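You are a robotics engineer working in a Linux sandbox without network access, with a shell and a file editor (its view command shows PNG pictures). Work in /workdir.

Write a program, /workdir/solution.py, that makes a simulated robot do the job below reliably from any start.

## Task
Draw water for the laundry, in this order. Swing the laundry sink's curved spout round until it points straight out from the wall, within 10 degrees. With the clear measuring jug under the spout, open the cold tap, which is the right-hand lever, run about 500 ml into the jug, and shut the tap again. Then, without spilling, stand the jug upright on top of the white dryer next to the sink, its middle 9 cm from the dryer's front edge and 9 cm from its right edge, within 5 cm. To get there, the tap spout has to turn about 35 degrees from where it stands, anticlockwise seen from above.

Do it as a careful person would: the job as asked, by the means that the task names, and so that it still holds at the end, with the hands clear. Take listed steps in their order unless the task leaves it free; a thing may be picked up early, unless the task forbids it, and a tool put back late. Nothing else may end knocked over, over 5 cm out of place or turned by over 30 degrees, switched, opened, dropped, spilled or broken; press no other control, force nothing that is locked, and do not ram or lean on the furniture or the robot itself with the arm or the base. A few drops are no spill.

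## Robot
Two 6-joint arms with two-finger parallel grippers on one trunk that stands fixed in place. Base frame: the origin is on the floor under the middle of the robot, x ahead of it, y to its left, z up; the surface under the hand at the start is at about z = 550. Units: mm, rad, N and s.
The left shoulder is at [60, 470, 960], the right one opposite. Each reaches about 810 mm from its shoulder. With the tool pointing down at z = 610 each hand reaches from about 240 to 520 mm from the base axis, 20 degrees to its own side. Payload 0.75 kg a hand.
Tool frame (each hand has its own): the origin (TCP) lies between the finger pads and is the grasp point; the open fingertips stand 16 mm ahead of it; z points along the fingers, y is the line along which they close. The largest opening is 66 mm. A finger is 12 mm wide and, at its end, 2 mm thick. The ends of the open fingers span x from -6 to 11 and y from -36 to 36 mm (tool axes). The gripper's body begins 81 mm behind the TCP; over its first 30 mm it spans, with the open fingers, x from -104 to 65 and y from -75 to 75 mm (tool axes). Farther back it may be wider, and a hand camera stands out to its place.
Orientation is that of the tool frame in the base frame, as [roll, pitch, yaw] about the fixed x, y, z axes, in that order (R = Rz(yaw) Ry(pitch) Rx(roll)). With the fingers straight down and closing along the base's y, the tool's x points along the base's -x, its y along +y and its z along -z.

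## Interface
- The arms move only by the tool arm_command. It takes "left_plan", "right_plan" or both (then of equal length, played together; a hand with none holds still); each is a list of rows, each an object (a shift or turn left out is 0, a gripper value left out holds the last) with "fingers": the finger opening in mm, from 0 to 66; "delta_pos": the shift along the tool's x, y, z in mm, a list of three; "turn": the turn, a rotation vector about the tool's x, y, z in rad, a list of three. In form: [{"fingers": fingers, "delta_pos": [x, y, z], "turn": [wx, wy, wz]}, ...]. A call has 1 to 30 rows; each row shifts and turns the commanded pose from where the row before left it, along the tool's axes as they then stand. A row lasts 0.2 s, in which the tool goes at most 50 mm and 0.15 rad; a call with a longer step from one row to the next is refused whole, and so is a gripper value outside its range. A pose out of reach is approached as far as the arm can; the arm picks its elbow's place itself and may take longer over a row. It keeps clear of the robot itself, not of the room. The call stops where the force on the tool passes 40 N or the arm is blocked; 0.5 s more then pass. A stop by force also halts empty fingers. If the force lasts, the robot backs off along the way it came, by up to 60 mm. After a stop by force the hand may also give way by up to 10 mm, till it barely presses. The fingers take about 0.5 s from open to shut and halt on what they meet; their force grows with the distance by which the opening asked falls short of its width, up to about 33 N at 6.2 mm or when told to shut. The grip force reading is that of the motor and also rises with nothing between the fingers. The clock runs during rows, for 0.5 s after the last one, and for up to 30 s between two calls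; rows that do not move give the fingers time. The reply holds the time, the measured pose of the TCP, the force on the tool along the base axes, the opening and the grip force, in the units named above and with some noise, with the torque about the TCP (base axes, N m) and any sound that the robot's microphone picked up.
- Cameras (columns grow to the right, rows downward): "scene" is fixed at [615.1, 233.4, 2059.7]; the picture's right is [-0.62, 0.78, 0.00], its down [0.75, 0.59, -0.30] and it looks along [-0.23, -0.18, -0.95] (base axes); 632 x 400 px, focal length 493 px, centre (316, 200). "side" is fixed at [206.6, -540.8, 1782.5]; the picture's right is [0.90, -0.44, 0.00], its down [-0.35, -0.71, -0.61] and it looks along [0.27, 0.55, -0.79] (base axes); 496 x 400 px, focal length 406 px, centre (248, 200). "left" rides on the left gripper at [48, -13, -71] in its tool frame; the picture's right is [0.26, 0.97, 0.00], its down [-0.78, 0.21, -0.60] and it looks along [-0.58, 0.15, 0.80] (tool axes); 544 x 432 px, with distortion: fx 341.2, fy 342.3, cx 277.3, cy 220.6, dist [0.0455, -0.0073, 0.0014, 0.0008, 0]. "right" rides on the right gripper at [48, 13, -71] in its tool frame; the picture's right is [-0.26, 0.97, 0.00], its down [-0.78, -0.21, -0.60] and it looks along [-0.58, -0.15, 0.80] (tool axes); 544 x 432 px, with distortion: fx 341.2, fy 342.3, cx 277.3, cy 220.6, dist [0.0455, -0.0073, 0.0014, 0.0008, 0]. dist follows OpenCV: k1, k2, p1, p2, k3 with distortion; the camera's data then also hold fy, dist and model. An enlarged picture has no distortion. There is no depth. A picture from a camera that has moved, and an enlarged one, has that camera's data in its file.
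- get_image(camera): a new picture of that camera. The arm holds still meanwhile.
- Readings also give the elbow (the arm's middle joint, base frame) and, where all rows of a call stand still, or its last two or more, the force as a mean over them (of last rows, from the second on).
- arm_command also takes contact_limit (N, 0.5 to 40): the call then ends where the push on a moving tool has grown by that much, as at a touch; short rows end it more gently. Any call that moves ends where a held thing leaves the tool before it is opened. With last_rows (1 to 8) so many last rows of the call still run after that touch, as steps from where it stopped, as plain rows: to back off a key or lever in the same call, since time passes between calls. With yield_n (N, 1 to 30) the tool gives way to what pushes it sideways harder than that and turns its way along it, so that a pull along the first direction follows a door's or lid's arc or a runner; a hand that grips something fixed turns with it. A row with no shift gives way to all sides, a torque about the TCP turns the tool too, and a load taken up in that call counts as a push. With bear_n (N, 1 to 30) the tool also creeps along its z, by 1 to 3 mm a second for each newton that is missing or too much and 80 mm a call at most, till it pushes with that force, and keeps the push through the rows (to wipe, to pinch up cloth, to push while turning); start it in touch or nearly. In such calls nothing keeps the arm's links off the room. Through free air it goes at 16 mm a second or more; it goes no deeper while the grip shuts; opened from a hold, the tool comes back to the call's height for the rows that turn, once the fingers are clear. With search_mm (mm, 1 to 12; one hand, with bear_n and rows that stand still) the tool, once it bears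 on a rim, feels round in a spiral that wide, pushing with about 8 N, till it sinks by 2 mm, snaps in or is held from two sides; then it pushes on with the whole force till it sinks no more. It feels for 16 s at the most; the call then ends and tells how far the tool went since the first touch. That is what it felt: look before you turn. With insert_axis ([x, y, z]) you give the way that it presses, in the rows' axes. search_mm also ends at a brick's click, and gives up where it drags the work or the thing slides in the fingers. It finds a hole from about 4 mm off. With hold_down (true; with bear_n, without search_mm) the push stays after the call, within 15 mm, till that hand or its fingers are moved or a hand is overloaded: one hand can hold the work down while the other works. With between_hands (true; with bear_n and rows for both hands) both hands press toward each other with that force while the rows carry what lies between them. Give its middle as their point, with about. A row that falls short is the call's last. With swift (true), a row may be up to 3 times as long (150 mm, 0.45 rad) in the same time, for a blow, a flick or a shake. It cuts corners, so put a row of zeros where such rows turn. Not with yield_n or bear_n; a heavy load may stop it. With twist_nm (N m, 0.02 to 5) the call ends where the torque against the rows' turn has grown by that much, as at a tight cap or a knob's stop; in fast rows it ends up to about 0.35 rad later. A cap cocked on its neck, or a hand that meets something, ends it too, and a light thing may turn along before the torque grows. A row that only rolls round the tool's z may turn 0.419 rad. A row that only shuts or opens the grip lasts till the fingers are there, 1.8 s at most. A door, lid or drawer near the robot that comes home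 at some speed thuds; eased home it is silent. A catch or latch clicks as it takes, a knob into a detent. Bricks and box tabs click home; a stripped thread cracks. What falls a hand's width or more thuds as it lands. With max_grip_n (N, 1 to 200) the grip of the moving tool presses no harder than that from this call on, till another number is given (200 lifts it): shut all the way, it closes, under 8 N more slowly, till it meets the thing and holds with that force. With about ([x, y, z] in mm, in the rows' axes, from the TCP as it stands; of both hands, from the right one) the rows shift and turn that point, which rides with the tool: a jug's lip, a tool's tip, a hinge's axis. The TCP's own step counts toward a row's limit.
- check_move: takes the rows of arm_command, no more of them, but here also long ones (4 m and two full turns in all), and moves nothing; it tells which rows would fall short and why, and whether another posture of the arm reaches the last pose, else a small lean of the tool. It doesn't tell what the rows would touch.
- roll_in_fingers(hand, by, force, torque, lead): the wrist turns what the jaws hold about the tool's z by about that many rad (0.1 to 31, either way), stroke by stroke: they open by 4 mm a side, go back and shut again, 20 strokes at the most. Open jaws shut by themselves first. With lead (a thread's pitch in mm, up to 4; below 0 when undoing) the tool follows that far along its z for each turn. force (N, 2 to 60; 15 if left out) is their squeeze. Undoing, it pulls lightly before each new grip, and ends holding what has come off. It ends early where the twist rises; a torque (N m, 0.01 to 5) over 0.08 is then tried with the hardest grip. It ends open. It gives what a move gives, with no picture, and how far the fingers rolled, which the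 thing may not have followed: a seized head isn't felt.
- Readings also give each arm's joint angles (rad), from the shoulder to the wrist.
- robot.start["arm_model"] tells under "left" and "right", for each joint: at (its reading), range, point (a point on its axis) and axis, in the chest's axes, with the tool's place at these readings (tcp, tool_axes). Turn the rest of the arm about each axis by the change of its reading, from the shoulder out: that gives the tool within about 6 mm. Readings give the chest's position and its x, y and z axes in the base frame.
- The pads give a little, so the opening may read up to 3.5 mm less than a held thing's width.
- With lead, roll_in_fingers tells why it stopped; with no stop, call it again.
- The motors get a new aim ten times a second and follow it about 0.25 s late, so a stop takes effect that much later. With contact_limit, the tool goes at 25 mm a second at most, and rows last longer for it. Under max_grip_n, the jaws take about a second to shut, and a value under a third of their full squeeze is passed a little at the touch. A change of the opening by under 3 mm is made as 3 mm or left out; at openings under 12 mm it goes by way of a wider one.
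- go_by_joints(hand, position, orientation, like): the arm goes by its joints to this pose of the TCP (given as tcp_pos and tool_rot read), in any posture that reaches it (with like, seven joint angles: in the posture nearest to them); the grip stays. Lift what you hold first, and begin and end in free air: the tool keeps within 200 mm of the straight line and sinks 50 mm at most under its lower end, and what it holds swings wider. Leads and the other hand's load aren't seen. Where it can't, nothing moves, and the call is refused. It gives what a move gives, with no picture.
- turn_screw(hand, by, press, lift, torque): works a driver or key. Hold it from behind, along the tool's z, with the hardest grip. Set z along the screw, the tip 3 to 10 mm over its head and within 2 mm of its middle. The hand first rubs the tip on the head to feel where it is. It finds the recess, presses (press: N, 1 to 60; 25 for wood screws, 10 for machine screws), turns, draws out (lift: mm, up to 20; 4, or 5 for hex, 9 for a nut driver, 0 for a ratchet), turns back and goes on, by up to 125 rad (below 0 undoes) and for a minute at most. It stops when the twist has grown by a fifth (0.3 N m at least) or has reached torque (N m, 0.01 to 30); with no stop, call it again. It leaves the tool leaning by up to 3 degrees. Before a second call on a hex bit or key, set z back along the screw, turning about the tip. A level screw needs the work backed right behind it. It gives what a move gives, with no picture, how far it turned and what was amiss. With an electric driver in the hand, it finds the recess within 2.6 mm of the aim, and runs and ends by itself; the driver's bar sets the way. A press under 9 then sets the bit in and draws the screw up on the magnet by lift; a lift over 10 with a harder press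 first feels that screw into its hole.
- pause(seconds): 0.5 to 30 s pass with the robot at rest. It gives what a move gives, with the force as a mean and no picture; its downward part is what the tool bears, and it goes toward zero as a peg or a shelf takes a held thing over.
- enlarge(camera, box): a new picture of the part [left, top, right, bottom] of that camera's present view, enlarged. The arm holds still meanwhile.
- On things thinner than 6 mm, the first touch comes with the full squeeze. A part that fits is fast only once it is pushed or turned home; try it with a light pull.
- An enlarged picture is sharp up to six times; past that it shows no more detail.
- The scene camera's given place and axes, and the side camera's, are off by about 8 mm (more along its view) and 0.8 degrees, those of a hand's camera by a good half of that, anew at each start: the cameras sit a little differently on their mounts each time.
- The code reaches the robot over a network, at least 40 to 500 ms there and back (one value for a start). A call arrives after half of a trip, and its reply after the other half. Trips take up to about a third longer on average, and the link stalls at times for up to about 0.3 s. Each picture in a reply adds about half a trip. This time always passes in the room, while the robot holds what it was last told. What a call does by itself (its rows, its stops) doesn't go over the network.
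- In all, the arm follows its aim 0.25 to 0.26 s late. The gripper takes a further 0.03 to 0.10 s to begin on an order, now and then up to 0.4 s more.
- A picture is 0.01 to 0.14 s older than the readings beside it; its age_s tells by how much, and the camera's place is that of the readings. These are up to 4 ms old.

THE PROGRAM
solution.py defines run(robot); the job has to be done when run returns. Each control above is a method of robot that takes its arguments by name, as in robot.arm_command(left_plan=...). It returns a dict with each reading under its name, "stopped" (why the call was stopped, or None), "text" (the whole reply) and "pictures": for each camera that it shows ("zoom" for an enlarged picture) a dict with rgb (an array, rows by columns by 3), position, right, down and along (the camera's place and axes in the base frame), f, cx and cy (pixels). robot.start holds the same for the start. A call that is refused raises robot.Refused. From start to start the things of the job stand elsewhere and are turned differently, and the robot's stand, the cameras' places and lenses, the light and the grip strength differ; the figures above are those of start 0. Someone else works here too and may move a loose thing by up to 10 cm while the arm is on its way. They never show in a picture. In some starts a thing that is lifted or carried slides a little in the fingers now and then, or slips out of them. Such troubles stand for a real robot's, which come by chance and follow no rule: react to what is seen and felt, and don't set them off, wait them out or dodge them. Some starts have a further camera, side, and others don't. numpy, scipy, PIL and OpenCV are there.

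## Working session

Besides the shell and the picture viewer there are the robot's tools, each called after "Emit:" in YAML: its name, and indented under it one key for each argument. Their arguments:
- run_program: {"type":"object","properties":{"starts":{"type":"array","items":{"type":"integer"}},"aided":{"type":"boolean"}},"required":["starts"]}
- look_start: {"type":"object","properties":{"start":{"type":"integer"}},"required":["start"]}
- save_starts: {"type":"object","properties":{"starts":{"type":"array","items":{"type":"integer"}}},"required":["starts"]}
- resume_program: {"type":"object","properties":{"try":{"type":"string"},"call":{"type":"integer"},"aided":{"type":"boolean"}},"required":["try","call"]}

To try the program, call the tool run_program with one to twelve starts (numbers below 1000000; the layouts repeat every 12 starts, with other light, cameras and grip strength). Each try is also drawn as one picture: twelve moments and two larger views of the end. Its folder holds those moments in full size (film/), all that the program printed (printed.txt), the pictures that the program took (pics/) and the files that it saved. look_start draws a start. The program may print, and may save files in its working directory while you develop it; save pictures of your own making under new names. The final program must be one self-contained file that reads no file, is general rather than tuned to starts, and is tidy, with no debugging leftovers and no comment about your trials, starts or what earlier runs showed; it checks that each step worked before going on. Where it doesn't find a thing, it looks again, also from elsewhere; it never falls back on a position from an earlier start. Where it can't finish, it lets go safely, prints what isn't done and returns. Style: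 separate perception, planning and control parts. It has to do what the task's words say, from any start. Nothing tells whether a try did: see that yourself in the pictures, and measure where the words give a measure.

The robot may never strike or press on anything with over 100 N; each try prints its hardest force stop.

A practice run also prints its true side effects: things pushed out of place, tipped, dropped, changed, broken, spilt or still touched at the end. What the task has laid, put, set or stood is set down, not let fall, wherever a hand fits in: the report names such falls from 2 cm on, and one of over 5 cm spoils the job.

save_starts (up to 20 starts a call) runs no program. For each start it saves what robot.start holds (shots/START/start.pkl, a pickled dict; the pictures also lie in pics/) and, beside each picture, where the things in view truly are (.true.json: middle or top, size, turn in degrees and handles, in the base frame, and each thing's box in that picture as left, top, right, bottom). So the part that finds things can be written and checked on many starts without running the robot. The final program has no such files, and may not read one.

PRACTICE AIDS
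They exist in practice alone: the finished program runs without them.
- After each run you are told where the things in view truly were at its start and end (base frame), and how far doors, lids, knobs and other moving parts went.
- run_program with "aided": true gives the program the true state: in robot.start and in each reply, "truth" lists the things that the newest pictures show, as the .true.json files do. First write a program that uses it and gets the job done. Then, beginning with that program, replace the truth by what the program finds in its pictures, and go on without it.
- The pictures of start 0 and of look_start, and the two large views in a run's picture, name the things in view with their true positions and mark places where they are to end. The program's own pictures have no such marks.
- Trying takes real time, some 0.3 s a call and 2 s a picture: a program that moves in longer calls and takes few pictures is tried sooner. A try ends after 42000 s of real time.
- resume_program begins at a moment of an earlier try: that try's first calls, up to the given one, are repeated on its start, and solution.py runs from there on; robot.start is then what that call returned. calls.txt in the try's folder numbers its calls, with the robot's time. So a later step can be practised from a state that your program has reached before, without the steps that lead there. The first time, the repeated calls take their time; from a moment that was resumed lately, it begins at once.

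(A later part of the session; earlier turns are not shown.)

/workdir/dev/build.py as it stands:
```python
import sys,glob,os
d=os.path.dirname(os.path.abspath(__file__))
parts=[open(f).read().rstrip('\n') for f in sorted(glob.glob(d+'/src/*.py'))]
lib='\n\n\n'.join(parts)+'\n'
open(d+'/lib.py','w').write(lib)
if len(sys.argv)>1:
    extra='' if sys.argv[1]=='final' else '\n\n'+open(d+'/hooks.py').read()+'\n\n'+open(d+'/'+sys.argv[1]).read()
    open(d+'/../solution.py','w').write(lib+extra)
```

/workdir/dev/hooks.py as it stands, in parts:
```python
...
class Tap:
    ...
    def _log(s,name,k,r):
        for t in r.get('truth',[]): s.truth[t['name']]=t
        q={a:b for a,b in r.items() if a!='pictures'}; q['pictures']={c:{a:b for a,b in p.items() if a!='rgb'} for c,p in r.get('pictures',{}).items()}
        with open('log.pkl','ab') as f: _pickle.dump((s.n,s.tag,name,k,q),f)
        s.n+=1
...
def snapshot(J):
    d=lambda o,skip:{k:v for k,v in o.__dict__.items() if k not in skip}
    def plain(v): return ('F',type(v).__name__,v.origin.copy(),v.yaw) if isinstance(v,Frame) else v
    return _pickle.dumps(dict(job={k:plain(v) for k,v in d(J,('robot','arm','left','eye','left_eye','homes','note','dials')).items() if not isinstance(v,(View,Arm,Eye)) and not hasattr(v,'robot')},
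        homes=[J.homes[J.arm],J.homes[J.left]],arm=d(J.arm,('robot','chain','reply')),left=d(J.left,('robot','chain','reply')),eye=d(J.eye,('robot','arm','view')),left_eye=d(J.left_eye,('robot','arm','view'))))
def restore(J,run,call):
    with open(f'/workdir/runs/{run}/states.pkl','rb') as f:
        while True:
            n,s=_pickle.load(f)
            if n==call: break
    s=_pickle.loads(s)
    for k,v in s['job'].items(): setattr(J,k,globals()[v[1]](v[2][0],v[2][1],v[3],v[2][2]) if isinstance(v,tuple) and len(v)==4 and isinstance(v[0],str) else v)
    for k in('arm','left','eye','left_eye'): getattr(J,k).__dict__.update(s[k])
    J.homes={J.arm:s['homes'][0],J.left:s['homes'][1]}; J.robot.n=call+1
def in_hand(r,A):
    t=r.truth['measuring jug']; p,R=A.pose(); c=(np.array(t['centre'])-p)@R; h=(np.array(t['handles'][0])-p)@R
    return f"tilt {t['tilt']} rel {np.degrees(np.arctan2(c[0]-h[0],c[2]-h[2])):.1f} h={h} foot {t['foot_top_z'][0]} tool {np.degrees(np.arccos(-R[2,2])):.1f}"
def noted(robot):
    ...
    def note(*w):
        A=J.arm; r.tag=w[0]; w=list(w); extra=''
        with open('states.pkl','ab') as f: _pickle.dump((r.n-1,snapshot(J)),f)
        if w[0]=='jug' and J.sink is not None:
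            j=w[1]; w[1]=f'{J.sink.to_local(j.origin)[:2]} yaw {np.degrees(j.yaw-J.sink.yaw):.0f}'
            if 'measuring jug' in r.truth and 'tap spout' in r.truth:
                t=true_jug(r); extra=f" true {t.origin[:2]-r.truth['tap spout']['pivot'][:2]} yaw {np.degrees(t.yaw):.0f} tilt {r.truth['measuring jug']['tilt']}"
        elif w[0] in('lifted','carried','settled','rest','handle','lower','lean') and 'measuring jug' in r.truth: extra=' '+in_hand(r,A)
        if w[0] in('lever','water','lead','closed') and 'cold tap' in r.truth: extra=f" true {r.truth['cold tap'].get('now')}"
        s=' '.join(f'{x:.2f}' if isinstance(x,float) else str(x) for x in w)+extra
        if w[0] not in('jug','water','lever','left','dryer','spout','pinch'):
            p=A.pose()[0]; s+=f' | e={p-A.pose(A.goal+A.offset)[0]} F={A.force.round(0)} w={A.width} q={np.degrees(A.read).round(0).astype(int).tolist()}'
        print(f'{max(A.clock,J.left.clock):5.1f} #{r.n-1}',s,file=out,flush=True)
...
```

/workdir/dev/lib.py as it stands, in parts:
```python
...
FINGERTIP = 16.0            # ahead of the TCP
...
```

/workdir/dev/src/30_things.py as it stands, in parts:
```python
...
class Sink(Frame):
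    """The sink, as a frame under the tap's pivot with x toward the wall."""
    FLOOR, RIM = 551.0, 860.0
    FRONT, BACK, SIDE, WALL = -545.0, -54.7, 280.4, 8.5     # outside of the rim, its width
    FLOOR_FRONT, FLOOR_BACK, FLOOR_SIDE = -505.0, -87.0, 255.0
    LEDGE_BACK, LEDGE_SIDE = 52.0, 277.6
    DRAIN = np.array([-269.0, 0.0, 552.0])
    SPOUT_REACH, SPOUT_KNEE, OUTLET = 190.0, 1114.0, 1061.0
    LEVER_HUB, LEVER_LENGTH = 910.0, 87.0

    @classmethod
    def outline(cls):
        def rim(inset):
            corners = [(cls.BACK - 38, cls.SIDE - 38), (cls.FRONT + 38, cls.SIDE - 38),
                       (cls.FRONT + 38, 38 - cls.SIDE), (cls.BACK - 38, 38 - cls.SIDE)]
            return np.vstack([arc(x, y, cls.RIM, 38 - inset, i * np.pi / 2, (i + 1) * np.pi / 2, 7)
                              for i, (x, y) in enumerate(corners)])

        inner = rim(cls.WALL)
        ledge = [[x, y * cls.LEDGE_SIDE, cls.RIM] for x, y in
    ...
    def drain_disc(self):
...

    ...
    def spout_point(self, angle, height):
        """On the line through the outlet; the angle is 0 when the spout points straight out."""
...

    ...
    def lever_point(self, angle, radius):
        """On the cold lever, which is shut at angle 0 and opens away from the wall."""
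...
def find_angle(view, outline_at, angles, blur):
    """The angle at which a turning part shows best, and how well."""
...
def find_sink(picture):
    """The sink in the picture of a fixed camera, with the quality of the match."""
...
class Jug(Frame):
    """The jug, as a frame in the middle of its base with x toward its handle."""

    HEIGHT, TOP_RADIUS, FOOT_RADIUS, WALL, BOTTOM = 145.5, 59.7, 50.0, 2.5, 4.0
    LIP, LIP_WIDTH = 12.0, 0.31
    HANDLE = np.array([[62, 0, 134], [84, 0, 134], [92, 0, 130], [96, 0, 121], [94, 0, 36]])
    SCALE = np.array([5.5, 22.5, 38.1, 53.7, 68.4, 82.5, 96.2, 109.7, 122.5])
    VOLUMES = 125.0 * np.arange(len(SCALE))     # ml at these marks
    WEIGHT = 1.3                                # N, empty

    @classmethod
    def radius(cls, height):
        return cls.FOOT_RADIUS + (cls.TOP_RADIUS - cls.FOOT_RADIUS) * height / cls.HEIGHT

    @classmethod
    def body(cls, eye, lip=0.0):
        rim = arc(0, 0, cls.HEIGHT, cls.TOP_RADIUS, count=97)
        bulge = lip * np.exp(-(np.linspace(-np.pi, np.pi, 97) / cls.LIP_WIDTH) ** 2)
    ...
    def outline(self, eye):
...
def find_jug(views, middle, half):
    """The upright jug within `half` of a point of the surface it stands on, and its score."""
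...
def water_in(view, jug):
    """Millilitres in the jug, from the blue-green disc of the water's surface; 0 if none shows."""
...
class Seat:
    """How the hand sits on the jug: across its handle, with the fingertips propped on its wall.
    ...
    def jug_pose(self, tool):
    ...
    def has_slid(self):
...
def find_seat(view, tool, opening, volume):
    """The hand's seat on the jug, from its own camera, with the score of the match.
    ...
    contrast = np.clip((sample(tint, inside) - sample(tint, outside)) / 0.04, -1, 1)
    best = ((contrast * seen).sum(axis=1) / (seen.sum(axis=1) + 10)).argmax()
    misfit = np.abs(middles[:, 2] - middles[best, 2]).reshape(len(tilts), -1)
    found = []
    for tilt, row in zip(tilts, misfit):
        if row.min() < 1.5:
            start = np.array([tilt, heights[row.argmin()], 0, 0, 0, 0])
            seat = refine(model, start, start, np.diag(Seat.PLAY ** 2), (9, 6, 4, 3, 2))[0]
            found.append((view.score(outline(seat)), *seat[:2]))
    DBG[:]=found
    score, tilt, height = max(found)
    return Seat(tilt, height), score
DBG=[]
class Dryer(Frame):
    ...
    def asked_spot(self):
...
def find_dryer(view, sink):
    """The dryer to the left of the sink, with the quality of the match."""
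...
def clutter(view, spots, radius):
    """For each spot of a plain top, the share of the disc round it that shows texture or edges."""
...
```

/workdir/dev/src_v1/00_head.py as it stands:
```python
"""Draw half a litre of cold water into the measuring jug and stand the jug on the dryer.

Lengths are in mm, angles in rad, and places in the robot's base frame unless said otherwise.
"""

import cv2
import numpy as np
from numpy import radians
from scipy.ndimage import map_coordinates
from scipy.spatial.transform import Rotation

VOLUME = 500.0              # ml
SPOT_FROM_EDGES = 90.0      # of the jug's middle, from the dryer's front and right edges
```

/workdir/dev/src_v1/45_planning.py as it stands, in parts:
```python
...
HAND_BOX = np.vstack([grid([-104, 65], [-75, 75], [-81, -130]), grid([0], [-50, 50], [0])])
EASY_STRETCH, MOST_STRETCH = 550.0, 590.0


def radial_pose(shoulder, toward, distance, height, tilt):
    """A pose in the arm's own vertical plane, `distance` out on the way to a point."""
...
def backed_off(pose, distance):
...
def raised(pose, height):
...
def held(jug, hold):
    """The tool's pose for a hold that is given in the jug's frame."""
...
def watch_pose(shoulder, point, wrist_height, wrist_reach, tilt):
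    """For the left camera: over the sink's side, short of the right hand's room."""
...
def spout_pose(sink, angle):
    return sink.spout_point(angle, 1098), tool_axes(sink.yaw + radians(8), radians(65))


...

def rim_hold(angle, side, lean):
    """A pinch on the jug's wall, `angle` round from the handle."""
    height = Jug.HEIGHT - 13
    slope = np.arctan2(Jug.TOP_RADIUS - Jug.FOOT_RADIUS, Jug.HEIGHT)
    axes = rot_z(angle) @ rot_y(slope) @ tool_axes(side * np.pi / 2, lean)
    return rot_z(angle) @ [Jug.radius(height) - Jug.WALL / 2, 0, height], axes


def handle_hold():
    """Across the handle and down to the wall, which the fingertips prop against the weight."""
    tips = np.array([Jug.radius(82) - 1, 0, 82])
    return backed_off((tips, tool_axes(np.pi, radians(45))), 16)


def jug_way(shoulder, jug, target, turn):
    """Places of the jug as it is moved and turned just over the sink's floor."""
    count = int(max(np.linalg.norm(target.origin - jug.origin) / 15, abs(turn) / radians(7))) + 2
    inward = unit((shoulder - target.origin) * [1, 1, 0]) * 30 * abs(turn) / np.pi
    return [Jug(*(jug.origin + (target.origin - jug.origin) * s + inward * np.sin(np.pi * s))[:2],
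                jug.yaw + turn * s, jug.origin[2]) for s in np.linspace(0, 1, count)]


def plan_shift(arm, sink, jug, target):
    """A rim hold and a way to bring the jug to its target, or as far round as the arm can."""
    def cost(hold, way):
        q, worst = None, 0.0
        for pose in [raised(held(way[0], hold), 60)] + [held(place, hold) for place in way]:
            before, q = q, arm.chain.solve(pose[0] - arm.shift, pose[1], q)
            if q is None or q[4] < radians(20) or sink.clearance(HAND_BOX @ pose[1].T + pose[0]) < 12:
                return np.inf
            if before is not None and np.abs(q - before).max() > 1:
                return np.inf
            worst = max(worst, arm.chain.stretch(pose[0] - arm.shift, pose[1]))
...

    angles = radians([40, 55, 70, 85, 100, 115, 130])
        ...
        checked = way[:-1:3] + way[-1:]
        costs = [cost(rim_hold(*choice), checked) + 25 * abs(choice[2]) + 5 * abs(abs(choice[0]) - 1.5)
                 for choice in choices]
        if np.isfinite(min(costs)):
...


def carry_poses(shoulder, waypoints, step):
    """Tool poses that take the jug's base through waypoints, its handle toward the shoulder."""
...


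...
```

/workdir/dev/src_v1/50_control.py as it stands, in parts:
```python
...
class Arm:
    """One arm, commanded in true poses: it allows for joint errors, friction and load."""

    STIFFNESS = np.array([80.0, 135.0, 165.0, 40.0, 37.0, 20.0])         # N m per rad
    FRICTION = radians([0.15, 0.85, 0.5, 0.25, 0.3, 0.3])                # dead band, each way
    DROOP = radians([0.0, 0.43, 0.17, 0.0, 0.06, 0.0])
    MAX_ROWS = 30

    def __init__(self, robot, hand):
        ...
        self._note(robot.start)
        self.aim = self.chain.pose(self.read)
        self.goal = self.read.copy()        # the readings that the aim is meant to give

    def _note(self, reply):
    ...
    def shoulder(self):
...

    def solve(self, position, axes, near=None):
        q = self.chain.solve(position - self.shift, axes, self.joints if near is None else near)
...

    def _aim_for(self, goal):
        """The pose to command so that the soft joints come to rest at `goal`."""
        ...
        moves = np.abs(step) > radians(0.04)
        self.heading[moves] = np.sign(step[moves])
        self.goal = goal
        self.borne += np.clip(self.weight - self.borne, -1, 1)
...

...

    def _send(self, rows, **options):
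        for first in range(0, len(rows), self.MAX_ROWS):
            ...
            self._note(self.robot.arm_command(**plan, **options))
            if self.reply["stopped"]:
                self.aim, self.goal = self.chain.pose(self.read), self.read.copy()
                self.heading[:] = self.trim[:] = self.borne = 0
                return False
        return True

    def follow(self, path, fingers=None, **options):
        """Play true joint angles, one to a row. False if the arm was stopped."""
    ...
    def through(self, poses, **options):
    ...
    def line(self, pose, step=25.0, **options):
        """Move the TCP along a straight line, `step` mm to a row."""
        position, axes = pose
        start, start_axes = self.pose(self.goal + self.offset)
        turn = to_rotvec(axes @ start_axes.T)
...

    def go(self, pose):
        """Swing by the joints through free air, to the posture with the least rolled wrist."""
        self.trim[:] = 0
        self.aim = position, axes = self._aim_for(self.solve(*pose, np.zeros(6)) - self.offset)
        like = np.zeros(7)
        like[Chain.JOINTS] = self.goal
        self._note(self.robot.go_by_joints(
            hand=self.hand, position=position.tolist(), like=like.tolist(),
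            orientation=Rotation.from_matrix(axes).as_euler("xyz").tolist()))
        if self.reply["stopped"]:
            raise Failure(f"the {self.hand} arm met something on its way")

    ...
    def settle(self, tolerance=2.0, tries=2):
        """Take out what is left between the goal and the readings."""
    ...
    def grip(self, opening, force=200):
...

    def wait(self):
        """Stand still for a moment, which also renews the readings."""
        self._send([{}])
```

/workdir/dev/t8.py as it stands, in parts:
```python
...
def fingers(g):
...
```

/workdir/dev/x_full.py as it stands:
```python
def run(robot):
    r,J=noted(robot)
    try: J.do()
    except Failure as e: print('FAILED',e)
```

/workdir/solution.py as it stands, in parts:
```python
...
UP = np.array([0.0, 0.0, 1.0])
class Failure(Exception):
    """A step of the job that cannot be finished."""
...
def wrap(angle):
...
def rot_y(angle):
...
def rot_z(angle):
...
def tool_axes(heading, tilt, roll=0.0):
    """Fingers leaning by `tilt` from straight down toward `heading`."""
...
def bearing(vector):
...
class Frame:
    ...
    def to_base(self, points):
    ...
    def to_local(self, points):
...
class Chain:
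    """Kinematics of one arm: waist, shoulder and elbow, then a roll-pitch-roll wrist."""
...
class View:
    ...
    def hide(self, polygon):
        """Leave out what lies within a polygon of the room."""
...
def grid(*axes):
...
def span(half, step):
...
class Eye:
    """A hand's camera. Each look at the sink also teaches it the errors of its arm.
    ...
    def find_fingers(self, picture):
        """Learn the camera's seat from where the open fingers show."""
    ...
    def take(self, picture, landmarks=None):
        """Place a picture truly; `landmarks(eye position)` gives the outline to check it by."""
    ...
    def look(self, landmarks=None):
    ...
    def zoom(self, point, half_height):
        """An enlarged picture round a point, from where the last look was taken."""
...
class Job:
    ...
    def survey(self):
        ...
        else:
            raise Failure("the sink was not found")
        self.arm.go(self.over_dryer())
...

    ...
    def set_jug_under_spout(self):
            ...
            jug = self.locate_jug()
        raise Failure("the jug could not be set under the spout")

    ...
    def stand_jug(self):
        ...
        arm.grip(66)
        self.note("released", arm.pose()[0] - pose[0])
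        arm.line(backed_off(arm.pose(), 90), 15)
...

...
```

```bash
cd /workdir/dev; python3 - <<'E'
s=open('src/45_planning.py').read()
a=s.index('def handle_hold'); b=s.index('def jug_way')
s=s[:a]+s[b:]
a=s.index('def carry_poses')
s=s[:a]+'''def carry_pose(shoulder, place, seat, sag=0.5):
    """The tool's pose that has the jug's foot at a place and its handle toward the shoulder.

    A jug that has slid hangs more safely if it keeps a share `sag` of that slide as a lean.
    """
    lean = sag * max(seat.tilt - Seat.TILT, 0.0)
    axes = rot_z(bearing(shoulder - place)) @ rot_y(-lean)
    return place + Jug.FOOT_RADIUS * np.sin(lean) * UP + axes @ seat.hold[0], axes @ seat.hold[1]


def choose_spot(arm, view, dryer):
    """The asked place on the dryer, or the nearest that is well clear and in easy reach."""
    offsets = grid(span(30, 2.0), span(30, 2.0), [0.0])
    offsets = offsets[np.linalg.norm(offsets, axis=1) <= 30]
    spots = dryer.asked_spot() + offsets
    poses = [carry_pose(arm.shoulder, spot + HOVER * UP, Seat()) for spot in spots]
    stretch = np.array([arm.chain.stretch(position - arm.shift, axes) for position, axes in poses])
    return spots[np.argmin(np.linalg.norm(offsets, axis=1)
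                           + 3 * np.maximum(stretch - LADEN_STRETCH, 0)
                           + 3000 * clutter(view, spots, Jug.FOOT_RADIUS + 20))]


def way_out_of_sink(shoulder, start):
    """Under and over the sink's rim, drawn in far enough to rise clear of the spout."""
    inner = radial_pose(shoulder, start, 445, 0.0, 0.0)[0]
    return inner + (Sink.FLOOR + 170) * UP, inner + (Sink.RIM + 70) * UP


def way_to_spot(start, spot):
    """High over the sink's rim, then lower as the arm stretches out."""
    shares, heights = (0.4, 0.8, 1.0), (start[2], start[2] - 12, spot[2] + HOVER)
    return [np.r_[(start + (spot - start) * share)[:2], height]
            for share, height in zip(shares, heights)]
'''
s=s.replace('''EASY_STRETCH, MOST_STRETCH = 550.0, 590.0
''','''EASY_STRETCH, LADEN_STRETCH, MOST_STRETCH = 550.0, 563.0, 590.0     # shoulder to wrist
HOVER = 30.0                # of the carried jug over the place where it is set down
''')
s=s.replace('''def rim_hold(''','''def press_pose(shoulder, sink, angle):
    """The tips of the nearly shut fingers against the front of the lever."""
    return backed_off(lever_pose(shoulder, sink, angle), FINGERTIP + 10)


def rim_hold(''')
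s=s.replace('''        costs = [cost(rim_hold(*choice), checked) + 25 * abs(choice[2]) + 5 * abs(abs(choice[0]) - 1.5)
                 for choice in choices]''','''        costs = [cost(rim_hold(angle, side, lean), checked)
                 + 25 * abs(lean) + 5 * abs(abs(angle) - 1.5) for angle, side, lean in choices]''')
open('src/45_planning.py','w').write(s)

s=open('src/50_control.py').read()
s=s.replace("[80.0, 135.0, 165.0, 40.0, 37.0, 20.0])         #","[80.0, 185.0, 320.0, 40.0, 110.0, 20.0])        #")
s=s.replace("[0.15, 0.85, 0.5, 0.25, 0.3, 0.3])                #","[0.15, 1.05, 0.55, 0.25, 0.28, 0.3])              #")
s=s.replace("[0.0, 0.43, 0.17, 0.0, 0.06, 0.0]","[0.0, 1.0, 0.25, 0.0, 0.06, 0.0]")
s=s.replace('''            if self.reply["stopped"]:
                self.aim, self.goal''','''            if self.reply["stopped"] or "out of reach" in self.reply["text"]:
                self.aim, self.goal''')
s=s.replace('''        self.heading[moves] = np.sign(step[moves])
''','''        self.heading[moves] = np.sign(step[moves])
''')
s=s.replace('''        self.trim[:] = 0
        self.aim = position, axes = self._aim_for(self.solve(*pose, np.zeros(6)) - self.offset)
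        like = np.zeros(7)
        like[Chain.JOINTS] = self.goal
        self._note(self.robot.go_by_joints(
            hand=self.hand, position=position.tolist(), like=like.tolist(),
            orientation=Rotation.from_matrix(axes).as_euler("xyz").tolist()))
        if self.reply["stopped"]:
''','''        self.trim[:], self.borne, before = 0, self.weight, self.goal
        position, axes = aim = self._aim_for(self.solve(*pose, np.zeros(6)) - self.offset)
        like = np.zeros(7)
        like[Chain.JOINTS] = self.goal
        try:
            self._note(self.robot.go_by_joints(
                hand=self.hand, position=position.tolist(), like=like.tolist(),
                orientation=Rotation.from_matrix(axes).as_euler("xyz").tolist()))
            self.aim = aim
        except self.robot.Refused:
            self.follow(np.linspace(before, self.goal, 20)[1:] + self.offset)
        if self.reply["stopped"]:
            self._start_anew()
''')
s=s.replace('''                self.aim, self.goal = self.chain.pose(self.read), self.read.copy()
                self.heading[:] = self.trim[:] = self.borne = 0
                return False
''','''                self._start_anew()
                return False
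''')
s=s.replace('''    def _send(self''','''    def _start_anew(self):
        """After a stop the commanded pose is the measured one."""
        self.aim, self.goal = self.chain.pose(self.read), self.read.copy()
        self.heading[:] = self.trim[:] = self.borne = 0

    def _send(self''')
s=s.replace('''        self.aim = self.chain.pose(self.read)
        self.goal = self.read.copy()        # the readings that the aim is meant to give
''','''        self.aim = self.chain.pose(self.read)       # the commanded pose
        self.goal = self.read.copy()                # the readings that it is meant to give
''')
s=s.replace('''    def solve(self, position, axes, near=None):''','''    def goal_pose(self):
        return self.pose(self.goal + self.offset)

    def solve(self, position, axes, near=None):''')
s=s.replace("start, start_axes = self.pose(self.goal + self.offset)","start, start_axes = self.goal_pose()")
s=s.replace('''    def wait(self):
        """Stand still for a moment, which also renews the readings."""
        self._send([{}])''','''    def wait(self, seconds=0.0):
        """Stand still for a moment, which also renews the readings."""
        self._send([{}] * (1 + int(seconds / self.ROW_TIME)))''')
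s=s.replace("    MAX_ROWS = 30\n","    MAX_ROWS, ROW_TIME = 30, 0.2\n")
open('src/50_control.py','w').write(s)
E
cat > src/60_job.py <<'E'
# --------------------------------------------------------------------------------------
# The job
# --------------------------------------------------------------------------------------

class Job:
    """The right hand does the work; the left one lends its camera."""

    SINK_SEEN, DRYER_SEEN, SPOUT_SEEN, LEVER_SEEN, JUG_SEEN = 0.25, 0.35, 0.4, 0.5, 0.27
    LEVER_STEP = radians(3)     # to a row; the lever resists haste
    VOLUME_SLACK = 35.0         # ml
    SPOT_SLACK = 42.0

    def __init__(self, robot):
        self.robot = robot
        self.arm, self.left = Arm(robot, "right"), Arm(robot, "left")
        self.eye, self.left_eye = Eye(robot, self.arm), Eye(robot, self.left)
        self.left_home, self.left_posted = self.left.pose(), False
        self.sink = self.dryer = self.spot = self.stream = self.jug = None
        self.seat = None            # of the hand on the jug, while it holds the handle
        self.lever_shut = None      # the angle at which the shut lever shows
        self.volume = 0.0

    def note(self, *what):  # dev
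        pass  # dev

    # Poses that several steps share

    def over_sink(self):
        return radial_pose(self.arm.shoulder, self.sink.to_base(Sink.DRAIN), 330, 1130, radians(-5))

    def in_sink(self):
        return radial_pose(self.arm.shoulder, self.sink.to_base(Sink.DRAIN), 385, 860, 0.0)

    def before_lever(self):
        return radial_pose(self.arm.shoulder, self.sink.lever_point(0, 74), 400, 1000, radians(20))

    def over_dryer(self, distance=440):
        beside = self.sink.to_base([Sink.FRONT + 60, Sink.SIDE + 130, 0])
        return radial_pose(self.arm.shoulder, beside, distance, 1150, radians(-3))

    def lead_round(self, pose_at, angle_at, target, step, tolerance):
        """Lead a gripped part round its pivot till the readings show it at the target or past it."""
        aim = angle_at(self.arm.goal_pose()[0])
        way, lag = np.sign(target - aim), angle_at(pose_at(aim)[0]) - aim
        for _ in range(6):
            left = way * (target + lag - angle_at(self.arm.pose()[0]))
            self.note("lead", np.degrees([aim, left, lag]))
            if left < tolerance:
                break
            aim = angle_at(self.arm.goal_pose()[0]) - lag
            angles = aim + way * np.linspace(0, left, int(left / step) + 2)[1:]
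            self.arm.through([pose_at(angle) for angle in angles])

    # The sink and the dryer

    def survey(self):
        pictures = self.robot.start["pictures"]
        self.eye.find_fingers(pictures["right"])
        self.left_eye.find_fingers(pictures["left"])
        self.sink = self.locate_sink(pictures)
        for distance in (440, 400, 470):
            self.arm.go(self.over_dryer(distance))
            view = self.eye.look(self.sink.landmarks)
            self.dryer, match = find_dryer(view, self.sink)
            if match > self.DRYER_SEEN:
                break
        else:
            raise Failure("the dryer was not found")
        self.spot = choose_spot(self.arm, view, self.dryer)
        self.note("dryer", self.sink.to_local(self.dryer.origin), match, self.dryer.to_local(self.spot))
        self.arm.go(self.over_sink())
        self.eye.look(self.sink.landmarks)

    def locate_sink(self, pictures):
        """Find the sink with one camera and confirm it with the right hand's."""
        cameras = [name for name in ("scene", "side", "right") if name in pictures]
        for heading in (None, radians(25), radians(0)):
            if heading is not None:
                toward = self.arm.shoulder + rot_z(heading)[:, 0]
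                self.arm.go(radial_pose(self.arm.shoulder, toward, 290, 1200, 0.0))
                pictures = {name: self.robot.get_image(camera=name)["pictures"][name]
                            for name in cameras}
            for name in cameras:
                sink, match = find_sink(pictures[name])
                self.note("sink", name, match)
                if match > self.SINK_SEEN and self.eye.take(pictures["right"], sink.landmarks).match:
                    return sink
        raise Failure("the sink was not found")

    # The spout

    def look_at_spout(self, expected):
        for distance in (200, 240, 170):
            self.arm.go(backed_off(spout_pose(self.sink, expected), distance))
            angle, score = find_angle(self.eye.look(), self.sink.spout_outline,
                                      span(radians(70), radians(0.5)), 1.5)
            self.note("spout", np.degrees(angle), score)
            if score > self.SPOUT_SEEN:
                return angle
        raise Failure("the spout was not found")

    def swing_spout(self):
        arm, sink = self.arm, self.sink
        angle = self.look_at_spout(radians(-35))
        for _ in range(4):
            if abs(angle) < radians(4):
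                break
            arm.line(backed_off(spout_pose(sink, angle), 70), 35)
            arm.line(spout_pose(sink, angle), 18)
            if arm.grip(0, force=15) > 10:
                self.lead_round(lambda to: spout_pose(sink, to), sink.spout_angle_at,
                                0.0, radians(3.5), radians(2))
            arm.grip(66)
            arm.line(backed_off(arm.pose(), 100), 30)
            angle = self.look_at_spout(0.0)
        if abs(angle) > radians(8):
            raise Failure("the spout would not stay straight")
        self.stream = sink.spout_point(angle, Sink.FLOOR)
        arm.go(self.over_sink())

    # The jug in the sink

    def post_left_camera(self):
        if self.left_posted:
            return
        self.left_posted = True
        if self.left_eye.view is None:
            self.left_eye.errors[:3] = self.left.shift = self.arm.shift
        for post in WATCH_POSTS:
            self.left.go(watch_pose(self.left.shoulder, self.stream, *post))
            match = self.left_eye.look(self.sink.landmarks).match
            self.note("left", match)

    def withdraw_left_camera(self):
        if self.left_posted:
            self.left.go(watch_pose(self.left.shoulder, self.stream, *WATCH_POSTS[0]))
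            self.left.go(self.left_home)
            self.left_posted = False

    def look_for_jug(self, middle, half, eyes):
        views = []
        for eye in eyes:
            eye.look(self.sink.landmarks)
            views.append(eye.zoom(middle + 70 * UP, half + 100).hide(self.sink.drain_disc()))
        jug, score = find_jug(views, middle, half)
        self.note("jug", jug, score)
        return jug if score > self.JUG_SEEN else None

    def locate_jug(self):
        """Search the sink's floor with both hands' cameras, from elsewhere if need be."""
        self.post_left_camera()
        eyes, drain = (self.eye, self.left_eye), self.sink.to_base(Sink.DRAIN - UP)
        for pose, middle, half in ((None, self.stream, 170), (self.over_sink(), drain, 220),
                                   (self.in_sink(), drain, 220)):
            if pose is not None:
                self.arm.go(pose)
            rough = self.look_for_jug(middle, half, eyes)
            jug = rough and self.look_for_jug(rough.origin, 30, eyes)
            if jug:
                return jug
        raise Failure("the jug was not found standing in the sink")

    def still_there(self, jug, eye, slack):
        now = self.look_for_jug(jug.origin, 25, [eye])
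        return now is not None and np.linalg.norm(now.origin - jug.origin) < slack

    def shift_jug(self, jug, target):
        """Pinch the jug's rim and bring it toward the target, just over the floor."""
        arm = self.arm
        hold, way = plan_shift(arm, self.sink, jug, target)
        self.note("pinch", hold[0], hold[1][:, 2], len(way))
        arm.go(raised(held(jug, hold), 60))
        if self.still_there(jug, self.left_eye, 10) and arm.line(held(jug, hold), 12):
            arm.settle(3.0, 1)
            arm.grip(0)
            arm.weight, arm.weight_at = Jug.weight(self.volume), np.zeros(3)
            arm.through([raised(held(jug, hold), 7)] + [raised(held(place, hold), 13) for place in way])
            self.note("shifted")
            arm.weight = 0.0
            arm.line(raised(held(way[-1], hold), -3), 4)
            self.note("down")
            arm.grip(66)
        arm.line(raised(arm.pose(), 65), 20)
        arm.go(self.in_sink())

    def centre_jug(self, slack=20.0, turn_slack=radians(14)):
        """Have the jug under the spout, with its handle toward the right shoulder."""
        target = Jug(*self.stream[:2], bearing(self.arm.shoulder - self.stream), Sink.FLOOR)
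        self.jug = self.locate_jug()
        self.arm.go(self.in_sink())
        for _ in range(7):
            if (np.linalg.norm(self.jug.origin - target.origin) < slack
                    and abs(wrap(self.jug.yaw - target.yaw)) < turn_slack):
                return
            self.shift_jug(self.jug, target)
            self.jug = self.locate_jug()
        raise Failure("the jug could not be set under the spout")

    # The water

    def lever_pose(self, angle):
        return lever_pose(self.arm.shoulder, self.sink, angle)

    def lever_angle(self):
        for _ in range(3):
            view = self.left_eye.zoom(self.sink.lever_point(radians(15), 45), 75)
            angle, score = find_angle(view, self.sink.lever_outline,
                                      radians(np.arange(-8, 85, 0.25)), 1.5)
            self.note("lever", np.degrees(angle), score)
            if score > self.LEVER_SEEN:
                return angle
            self.arm.line(backed_off(self.arm.goal_pose(), 30))
            self.left_eye.look(self.sink.landmarks)
        raise Failure("the cold tap's lever was not seen")

    def gauge(self):
        volume = water_in(self.left_eye.zoom(self.jug.origin + 70 * UP, 115), self.jug)
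        self.note("water", volume)
        return volume

    def watch_water(self, lead):
        """Return when the jug is `lead` seconds of flow short of full, or the level stops rising."""
        times, volumes = [], []
        while len(times) < 90:
            volumes.append(self.gauge())
            self.arm.wait()
            times.append(self.arm.clock)
            if len(times) < 3:
                continue
            rate, start = theilslopes(volumes, times)[:2]
            wait = (VOLUME - start) / max(rate, 1.0) - times[-1] - lead
            if wait < 1.4:
                self.note("flow", rate, wait)
                return self.arm.wait(wait - 0.7) if wait > 0.5 else None
            if len(times) > 7 and np.median(volumes[-3:]) < np.median(volumes[-8:-5]) + 10:
                return None
        return None

    def press_lever_home(self):
        """Push with the fingertips, which cannot draw the lever open again, till it shows shut."""
        arm, beyond = self.arm, 0.0
        for attempt in range(6):
            angle = self.lever_angle() - self.lever_shut
            if angle < radians(0.6):
                return
            beyond += radians(0.5) + (min(angle, radians(3)) if attempt else 0.0)
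            arm.line(backed_off(press_pose(arm.shoulder, self.sink, angle), 10), 12)
            arm.grip(5)
            angles = np.linspace(angle, -beyond, int((angle + beyond) / radians(1.5)) + 2)
            arm.through([press_pose(arm.shoulder, self.sink, to) for to in angles])
            self.note("pressed", np.degrees(beyond))
            arm.line(backed_off(press_pose(arm.shoulder, self.sink, angle), 12), 12)
        raise Failure("the cold tap would not shut")

    def run_water(self):
        """Open the cold tap, watch the jug fill and shut the tap again."""
        arm, sink = self.arm, self.sink
        arm.go(self.before_lever())
        arm.go(backed_off(self.lever_pose(0), 150))
        self.left_eye.look(sink.landmarks)
        self.lever_shut = self.lever_angle()
        arm.line(backed_off(self.lever_pose(0), 45), 25, fingers=50)
        arm.line(self.lever_pose(0), 12)
        arm.settle()
        gripped = arm.grip(0) > 6
        self.note("gripped")
        opening = radians(24 if VOLUME - self.volume > 150 else 12)
        try:
            if gripped and self.still_there(self.jug, self.left_eye, 10):
                self.lead_round(self.lever_pose, sink.lever_angle_at, opening, self.LEVER_STEP, radians(4))
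                self.watch_water(1.0 + 0.5 * Arm.ROW_TIME * opening / self.LEVER_STEP)
        finally:
            self.lead_round(self.lever_pose, sink.lever_angle_at, radians(-1), self.LEVER_STEP, radians(2))
            self.note("closed")
            arm.grip(40)
            arm.line(backed_off(arm.goal_pose(), 40), 20)
            self.press_lever_home()
        arm.line(backed_off(self.lever_pose(0), 150), 25)
        arm.go(self.before_lever())
        arm.grip(66)

    def fill_jug(self):
        for _ in range(4):
            self.centre_jug()
            self.run_water()
            self.arm.go(self.in_sink())
            self.jug = self.locate_jug()
            self.volume = np.median([self.gauge() for _ in range(3)])
            if self.volume > VOLUME - self.VOLUME_SLACK:
                return
        raise Failure(f"only {self.volume:.0f} ml ran into the jug")

    # The full jug

    def check_seat(self):
        if self.arm.width < 6:
            raise Failure("the jug slipped out of the fingers")
        view = self.eye.look()
        self.seat, score = find_seat(view, self.arm.pose(), self.arm.width, self.volume)
        self.note("seat", np.degrees(self.seat.tilt), self.seat.height, score)

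    def take_jug(self):
        """Grip the handle and lift the jug a little. False if it stands again, not held well."""
        arm, jug = self.arm, self.jug
        pose = held(jug, Seat().hold)
        arm.go(backed_off(pose, 75))
        if not self.still_there(jug, self.eye, 22):
            return False
        arm.line(backed_off(pose, 12), 15)
        arm.settle()
        arm.line(pose, 6)
        if 11 < arm.grip(0) < 18:
            self.check_seat()
            arm.weight = Jug.weight(self.volume)
            arm.weight_at = (45 * UP - Seat().hold[0]) @ Seat().hold[1]
            arm.line(raised(pose, 40), 4)
            self.check_seat()
            if not self.seat.has_slid():
                return True
            self.stand_jug(jug.origin)
        else:
            self.let_go()
        return False

    def carry_to(self, place, step=25.0):
        """One leg of the way, and a look at how the jug sits in the fingers."""
        for _ in range(3):
            if self.arm.line(carry_pose(self.arm.shoulder, place, self.seat), step):
                break
        self.check_seat()

    def stand_jug(self, place):
        """Lower the jug, let the surface take its weight, and let go."""
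        arm = self.arm
        arm.line(carry_pose(arm.shoulder, place + 6 * UP, self.seat), 4)
        self.note("lower")
        arm.weight = 0.0
        arm.through([carry_pose(arm.shoulder, place + (9 * share - 3) * UP, self.seat, share / 2)
                     for share in np.linspace(1, 0, 8)])
        self.note("rest")
        self.let_go()

    def let_go(self):
        self.arm.grip(66)
        self.seat = None
        self.note("released")
        self.arm.line(backed_off(self.arm.goal_pose(), 80), 16)

    def locate_jug_on_dryer(self):
        for distance in (440, 400, 470):
            self.arm.go(self.over_dryer(distance))
            jug = self.look_for_jug(self.spot, 80, [self.eye])
            if jug:
                return jug
        raise Failure("the jug was not seen standing on the dryer")

    def deliver_jug(self):
        arm = self.arm
        for attempt in range(6):
            if attempt or np.linalg.norm(self.jug.origin - self.stream) > 30:
                arm.go(self.in_sink())
                self.centre_jug(35.0, radians(25))
            self.withdraw_left_camera()
            if self.take_jug():
                break
        else:
            raise Failure("the handle gave no firm hold")
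        low, high = way_out_of_sink(arm.shoulder, self.jug.origin)
        self.carry_to(low)
        arm.go(carry_pose(arm.shoulder, high, self.seat))
        self.check_seat()
        way = way_to_spot(high, self.spot)
        for place in way:
            self.carry_to(place)
        for _ in range(4):
            if self.seat:
                self.stand_jug(self.spot)
            self.jug = self.locate_jug_on_dryer()
            miss = np.linalg.norm(self.jug.to_base([Jug.MIDDLE, 0, 0]) - self.dryer.asked_spot())
            self.note("placed", miss)
            if miss < self.SPOT_SLACK:
                arm.go(self.over_sink())
                return
            if self.take_jug():
                self.carry_to(way[-1], 12)
        raise Failure(f"the jug stands {miss:.0f} mm from its place")

    # When a step fails

    def give_up(self):
        """Stand a held jug on the nearer surface, let go and draw both hands back."""
        arm = self.arm
        if self.seat and arm.width > 6:
            place = self.seat.jug_pose(arm.pose())[0]
            if self.sink.to_local(place)[1] > Sink.SIDE - 100:
                self.carry_to(self.spot + HOVER * UP)
                self.stand_jug(self.spot)
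            else:
                self.carry_to(way_out_of_sink(arm.shoulder, self.stream)[0])
                self.carry_to(self.stream + HOVER * UP)
                self.stand_jug(self.stream)
        else:
            arm.weight = 0.0
            self.let_go()
        if self.sink:
            arm.go(self.over_sink())
            self.withdraw_left_camera()


def run(robot):
    job = Job(robot)
    do(robot, job)  # dev


def do(robot, job):  # dev
    steps = [("find the sink and the dryer", job.survey),
             ("swing the spout straight out", job.swing_spout),
             (f"run {VOLUME:.0f} ml into the jug and shut the tap", job.fill_jug),
             ("stand the jug in its place on the dryer", job.deliver_jug)]
    for index, (_, step) in enumerate(steps):
        job.note(step.__name__)
        try:
            step()
        except (Failure, robot.Refused) as trouble:
            print(f"Stopped: {trouble}. Not done:", "; ".join(name for name, _ in steps[index:]))
            with suppress(Failure, robot.Refused):
                job.give_up()
            return
    print(f"Done: the jug stands on the dryer with about {job.volume:.0f} ml in it.")
E
python3 - <<'E'
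s=open('/workdir/dev/src/00_head.py').read()
s=s.replace('import cv2\n','from contextlib import suppress\n\nimport cv2\n').replace('from scipy.ndimage import map_coordinates\n','').replace('import Rotation\n','import Rotation\nfrom scipy.stats import theilslopes\n')
open('/workdir/dev/src/00_head.py','w').write(s)
s=open('/workdir/dev/src/30_things.py').read()
s=s.replace("    WEIGHT = 1.3                                # N, empty\n","    MIDDLE = 7.0                                # from the axis, as the handle counts too\n")
s=s.replace('''    @classmethod
    def body(''','''    @staticmethod
    def weight(volume):
        return 1.3 + 0.00981 * volume

    @classmethod
    def body(''')
s=s.replace("            found.append((view.score(outline(seat)), *seat[:2]))\n","""            sunk = seat[1] - Seat.HEIGHT - 45 * (seat[0] - Seat.TILT)       # beyond the usual
            found.append((view.score(outline(seat)) - (sunk / 110) ** 2, *seat[:2]))
""")
s=s.replace("    DBG[:]=found\n","    DBG[:]=found  # dev\n").replace("DBG=[]\n","DBG=[]  # dev\n")
open('/workdir/dev/src/30_things.py','w').write(s)
s=open('/workdir/dev/src/45_planning.py').read()
s=s.replace("HOVER = 30.0 ","WATCH_POSTS = (1300, 560, radians(15)), (1120, 570, radians(28))\nHOVER = 30.0 ")
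s=s.replace('''    return sink.spout_point(angle, 1098), tool_axes(sink.yaw + radians(8), radians(65))''','''    axes = tool_axes(sink.yaw + radians(8), radians(65))
    return backed_off((sink.spout_point(angle, 1098), axes), -4)''')
open('/workdir/dev/src/45_planning.py','w').write(s)
s=open('/workdir/dev/hooks.py').read()
s=s.replace("'left_eye','homes','note'","'left_eye','note'").replace("        homes=[J.homes[J.arm],J.homes[J.left]],","        ")
s=s.replace("    J.homes={J.arm:s['homes'][0],J.left:s['homes'][1]}; J.robot.n=call+1","    J.robot.n=call+1")
s=s.replace("    def plain(v): return (","    def plain(v): return ('S',v.tilt,v.height) if isinstance(v,Seat) else (")
s=s.replace("    for k in('arm','left','eye','left_eye'): getattr","    if J.seat: J.seat=Seat(*J.seat[1:])\n    for k in('arm','left','eye','left_eye'): getattr")
s=s.replace("('lifted','carried','settled','rest','handle','lower','lean')","('seat','rest','lower','released')")
s=s.replace("('lever','water','lead','closed')","('lever','water','lead','closed','pressed')")
s=s.replace("'dryer','spout','pinch')","'dryer','spout','pinch','sink','flow','placed')")
s=s.replace('''rel {np.degrees(np.arctan2(c[0]-h[0],c[2]-h[2])):.1f} h={h} foot''','''seat {np.degrees(np.arctan2(c[0]-h[0],c[2]-h[2]))+84.6:.1f} foot''')
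open('/workdir/dev/hooks.py','w').write(s)
open('/workdir/dev/x_full.py','w').write("def run(robot):\n    r,J=noted(robot)\n    do(r,J)\n")
E
python3 build.py x_full.py; python3 t20.py | cut -c1-70; python3 -m pyflakes ../solution.py 2>&1 | head
```

```text
013_start8 133 true 0 tilt 44.5 h 84.2 score 0.23  0.33s [(0.23, 44, 8
013_start8 135 true 0 tilt 45.1 h 84.2 score 0.20  0.10s [(0.2, 45, 84
013_start8 140 true 11 tilt 56.3 h 91.2 score 0.24  0.13s [(0.2, 47, 1
013_start8 143 true 35 tilt 80.3 h 111.0 score 0.18  0.12s [(-0.03, 58
013_start8 146 true 35 tilt 75.6 h 110.4 score 0.20  0.14s [(0.06, 57,
014_start8 122 true 0 tilt 44.0 h 83.3 score 0.21  0.09s [(0.21, 44, 8
014_start1 153 true 0 tilt 44.2 h 82.0 score 0.18  0.09s [(0.18, 44, 8
014_start10 131 true 0 tilt 45.0 h 83.4 score 0.18  0.09s [(0.17, 44, 
python3.13: No module named pyflakes
```

```bash
cd /workdir/dev; python3 - <<'E'
s=open('src/60_job.py').read()
a=s.index("        aim = angle_at(self.arm.goal_pose()[0])\n        way"); b=s.index("    # The sink and the dryer")
s=s[:a]+'''        arm = self.arm
        start = angle_at(arm.goal_pose()[0])
        lag = angle_at(pose_at(start)[0]) - start       # of the TCP behind the part
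        way = np.sign(target + lag - start)
        for _ in range(6):
            left = way * (target + lag - angle_at(arm.pose()[0]))
            self.note("lead", np.degrees([left, lag]))
            if left < tolerance:
                break
            turns = way * np.linspace(0, left, int(left / step) + 2)[1:]
            arm.through([pose_at(angle_at(arm.goal_pose()[0]) - lag + turn) for turn in turns])

'''+s[b:]
open('src/60_job.py','w').write(s)
E
python3 build.py x_full.py; python3 -c "import ast;ast.parse(open('/workdir/solution.py').read())"
```

```text
(no output)
```

Emit:
run_program:
  starts: [8,1]
  aided: true

```text
start 8: the program ran to its end; ended at 149 s after 153 calls; force stops 1, the hardest at 40 N; side effects: none; picture: runs/021_start8/film.png
truly, at the start (base frame, mm): tap spout middle [733.0, -225.0, 1130.0], turned to -35.0 degrees (shut 0.0, open 60.0); measuring jug middle [615.0, -270.0, 622.0], turned 180.0 degrees; tumble dryer top top [535.0, 410.0, 850.0], turned -90.0 degrees; hand towel middle [552.0, 548.0, 861.0], its own corners [[401.0, 650.0, 853.0], [399.0, 643.0, 859.0], [397.0, 635.0, 864.0], [415.0, 649.0, 870.0]], 26% lying open; tumble dryer program dial middle [236.0, 415.0, 776.0], turned to 0.0 degrees (shut 0.0, open 315.0); tumble dryer water tank middle [318.0, 598.0, 768.0], slid to 0.0 (shut 0.0, open 200.0)
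truly, at the end (base frame, mm): tap spout middle [719.0, -273.0, 1130.0], turned to 2.3 degrees (shut 0.0, open 60.0); measuring jug middle [329.0, 189.0, 922.0], turned -112.0 degrees; tumble dryer top top [535.0, 410.0, 850.0], turned -90.0 degrees; hand towel middle [552.0, 548.0, 861.0], its own corners [[401.0, 650.0, 853.0], [399.0, 643.0, 859.0], [397.0, 635.0, 864.0], [415.0, 649.0, 870.0]], 26% lying open; tumble dryer program dial middle [236.0, 415.0, 776.0], turned to 0.0 degrees (shut 0.0, open 315.0); tumble dryer water tank middle [318.0, 598.0, 768.0], slid to 0.0 (shut 0.0, open 200.0)
truly, parts that move: tap spout turns from 0 (shut) to 60 (open) degrees: -35 at the start, -35.3 to 2.3 on the way, 2.3 at the end; tumble dryer program dial turns from 0 (shut) to 315 (open) degrees: 0 at the start, 0 to 0 on the way, 0 at the end; tumble dryer water tank slides from 0 (shut) to 200 (open) mm: 0 at the start, 0 to 0 on the way, 0 at the end; tumble dryer start button slides from 0 (shut) to 2 (open) mm: -0 at the start, -0 to -0 on the way, -0 at the end; hot tap turns from 0 (shut) to 85 (open) degrees: 0 at the start, 0 to 0 on the way, 0 at the end; cold tap turns from 0 (shut) to 85 (open) degrees: 0 at the start, 0 to 28.4 on the way, -0 at the end
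STOP 101 lead stopped in row 9 (right hand): the force on the tool passed its limit at 40 N (the readings are from after the stop); the commanded pose is now the measured one
Done: the jug stands on the dryer with about 480 ml in it.

start 1: the program ran to its end; ended at 178 s after 179 calls; force stops 1, the hardest at 40 N; side effects: none; picture: runs/021_start1/film.png
truly, at the start (base frame, mm): tap spout middle [733.0, -175.0, 1130.0], turned to -35.0 degrees (shut 0.0, open 60.0); measuring jug middle [596.0, -230.0, 622.0], turned 1.0 degrees; tumble dryer top top [535.0, 460.0, 850.0], turned -90.0 degrees; tumble dryer program dial middle [236.0, 465.0, 776.0], turned to 0.0 degrees (shut 0.0, open 315.0); hand towel middle [552.0, 598.0, 861.0], its own corners [[401.0, 700.0, 853.0], [399.0, 693.0, 859.0], [397.0, 685.0, 864.0], [415.0, 699.0, 870.0]], 26% lying open; lint roller middle [614.0, 320.0, 1446.0], turned -96.0 degrees
truly, at the end (base frame, mm): tap spout middle [719.0, -222.0, 1130.0], turned to 1.1 degrees (shut 0.0, open 60.0); measuring jug middle [315.0, 226.0, 922.0], turned -110.0 degrees; tumble dryer top top [535.0, 460.0, 850.0], turned -90.0 degrees; tumble dryer program dial middle [236.0, 465.0, 776.0], turned to 0.0 degrees (shut 0.0, open 315.0)
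truly, parts that move: tap spout turns from 0 (shut) to 60 (open) degrees: -35 at the start, -35 to 1.1 on the way, 1.1 at the end; tumble dryer program dial turns from 0 (shut) to 315 (open) degrees: 0 at the start, 0 to 0 on the way, 0 at the end; hot tap turns from 0 (shut) to 85 (open) degrees: 0 at the start, 0 to 0 on the way, 0 at the end; cold tap turns from 0 (shut) to 85 (open) degrees: 0 at the start, 0 to 27.6 on the way, -0 at the end
STOP 131 lever stopped in row 3 (right hand): the force on the tool passed its limit at 40 N (the readings are from after the stop); the commanded pose is now the measured one
Done: the jug stands on the dryer with about 510 ml in it.
```

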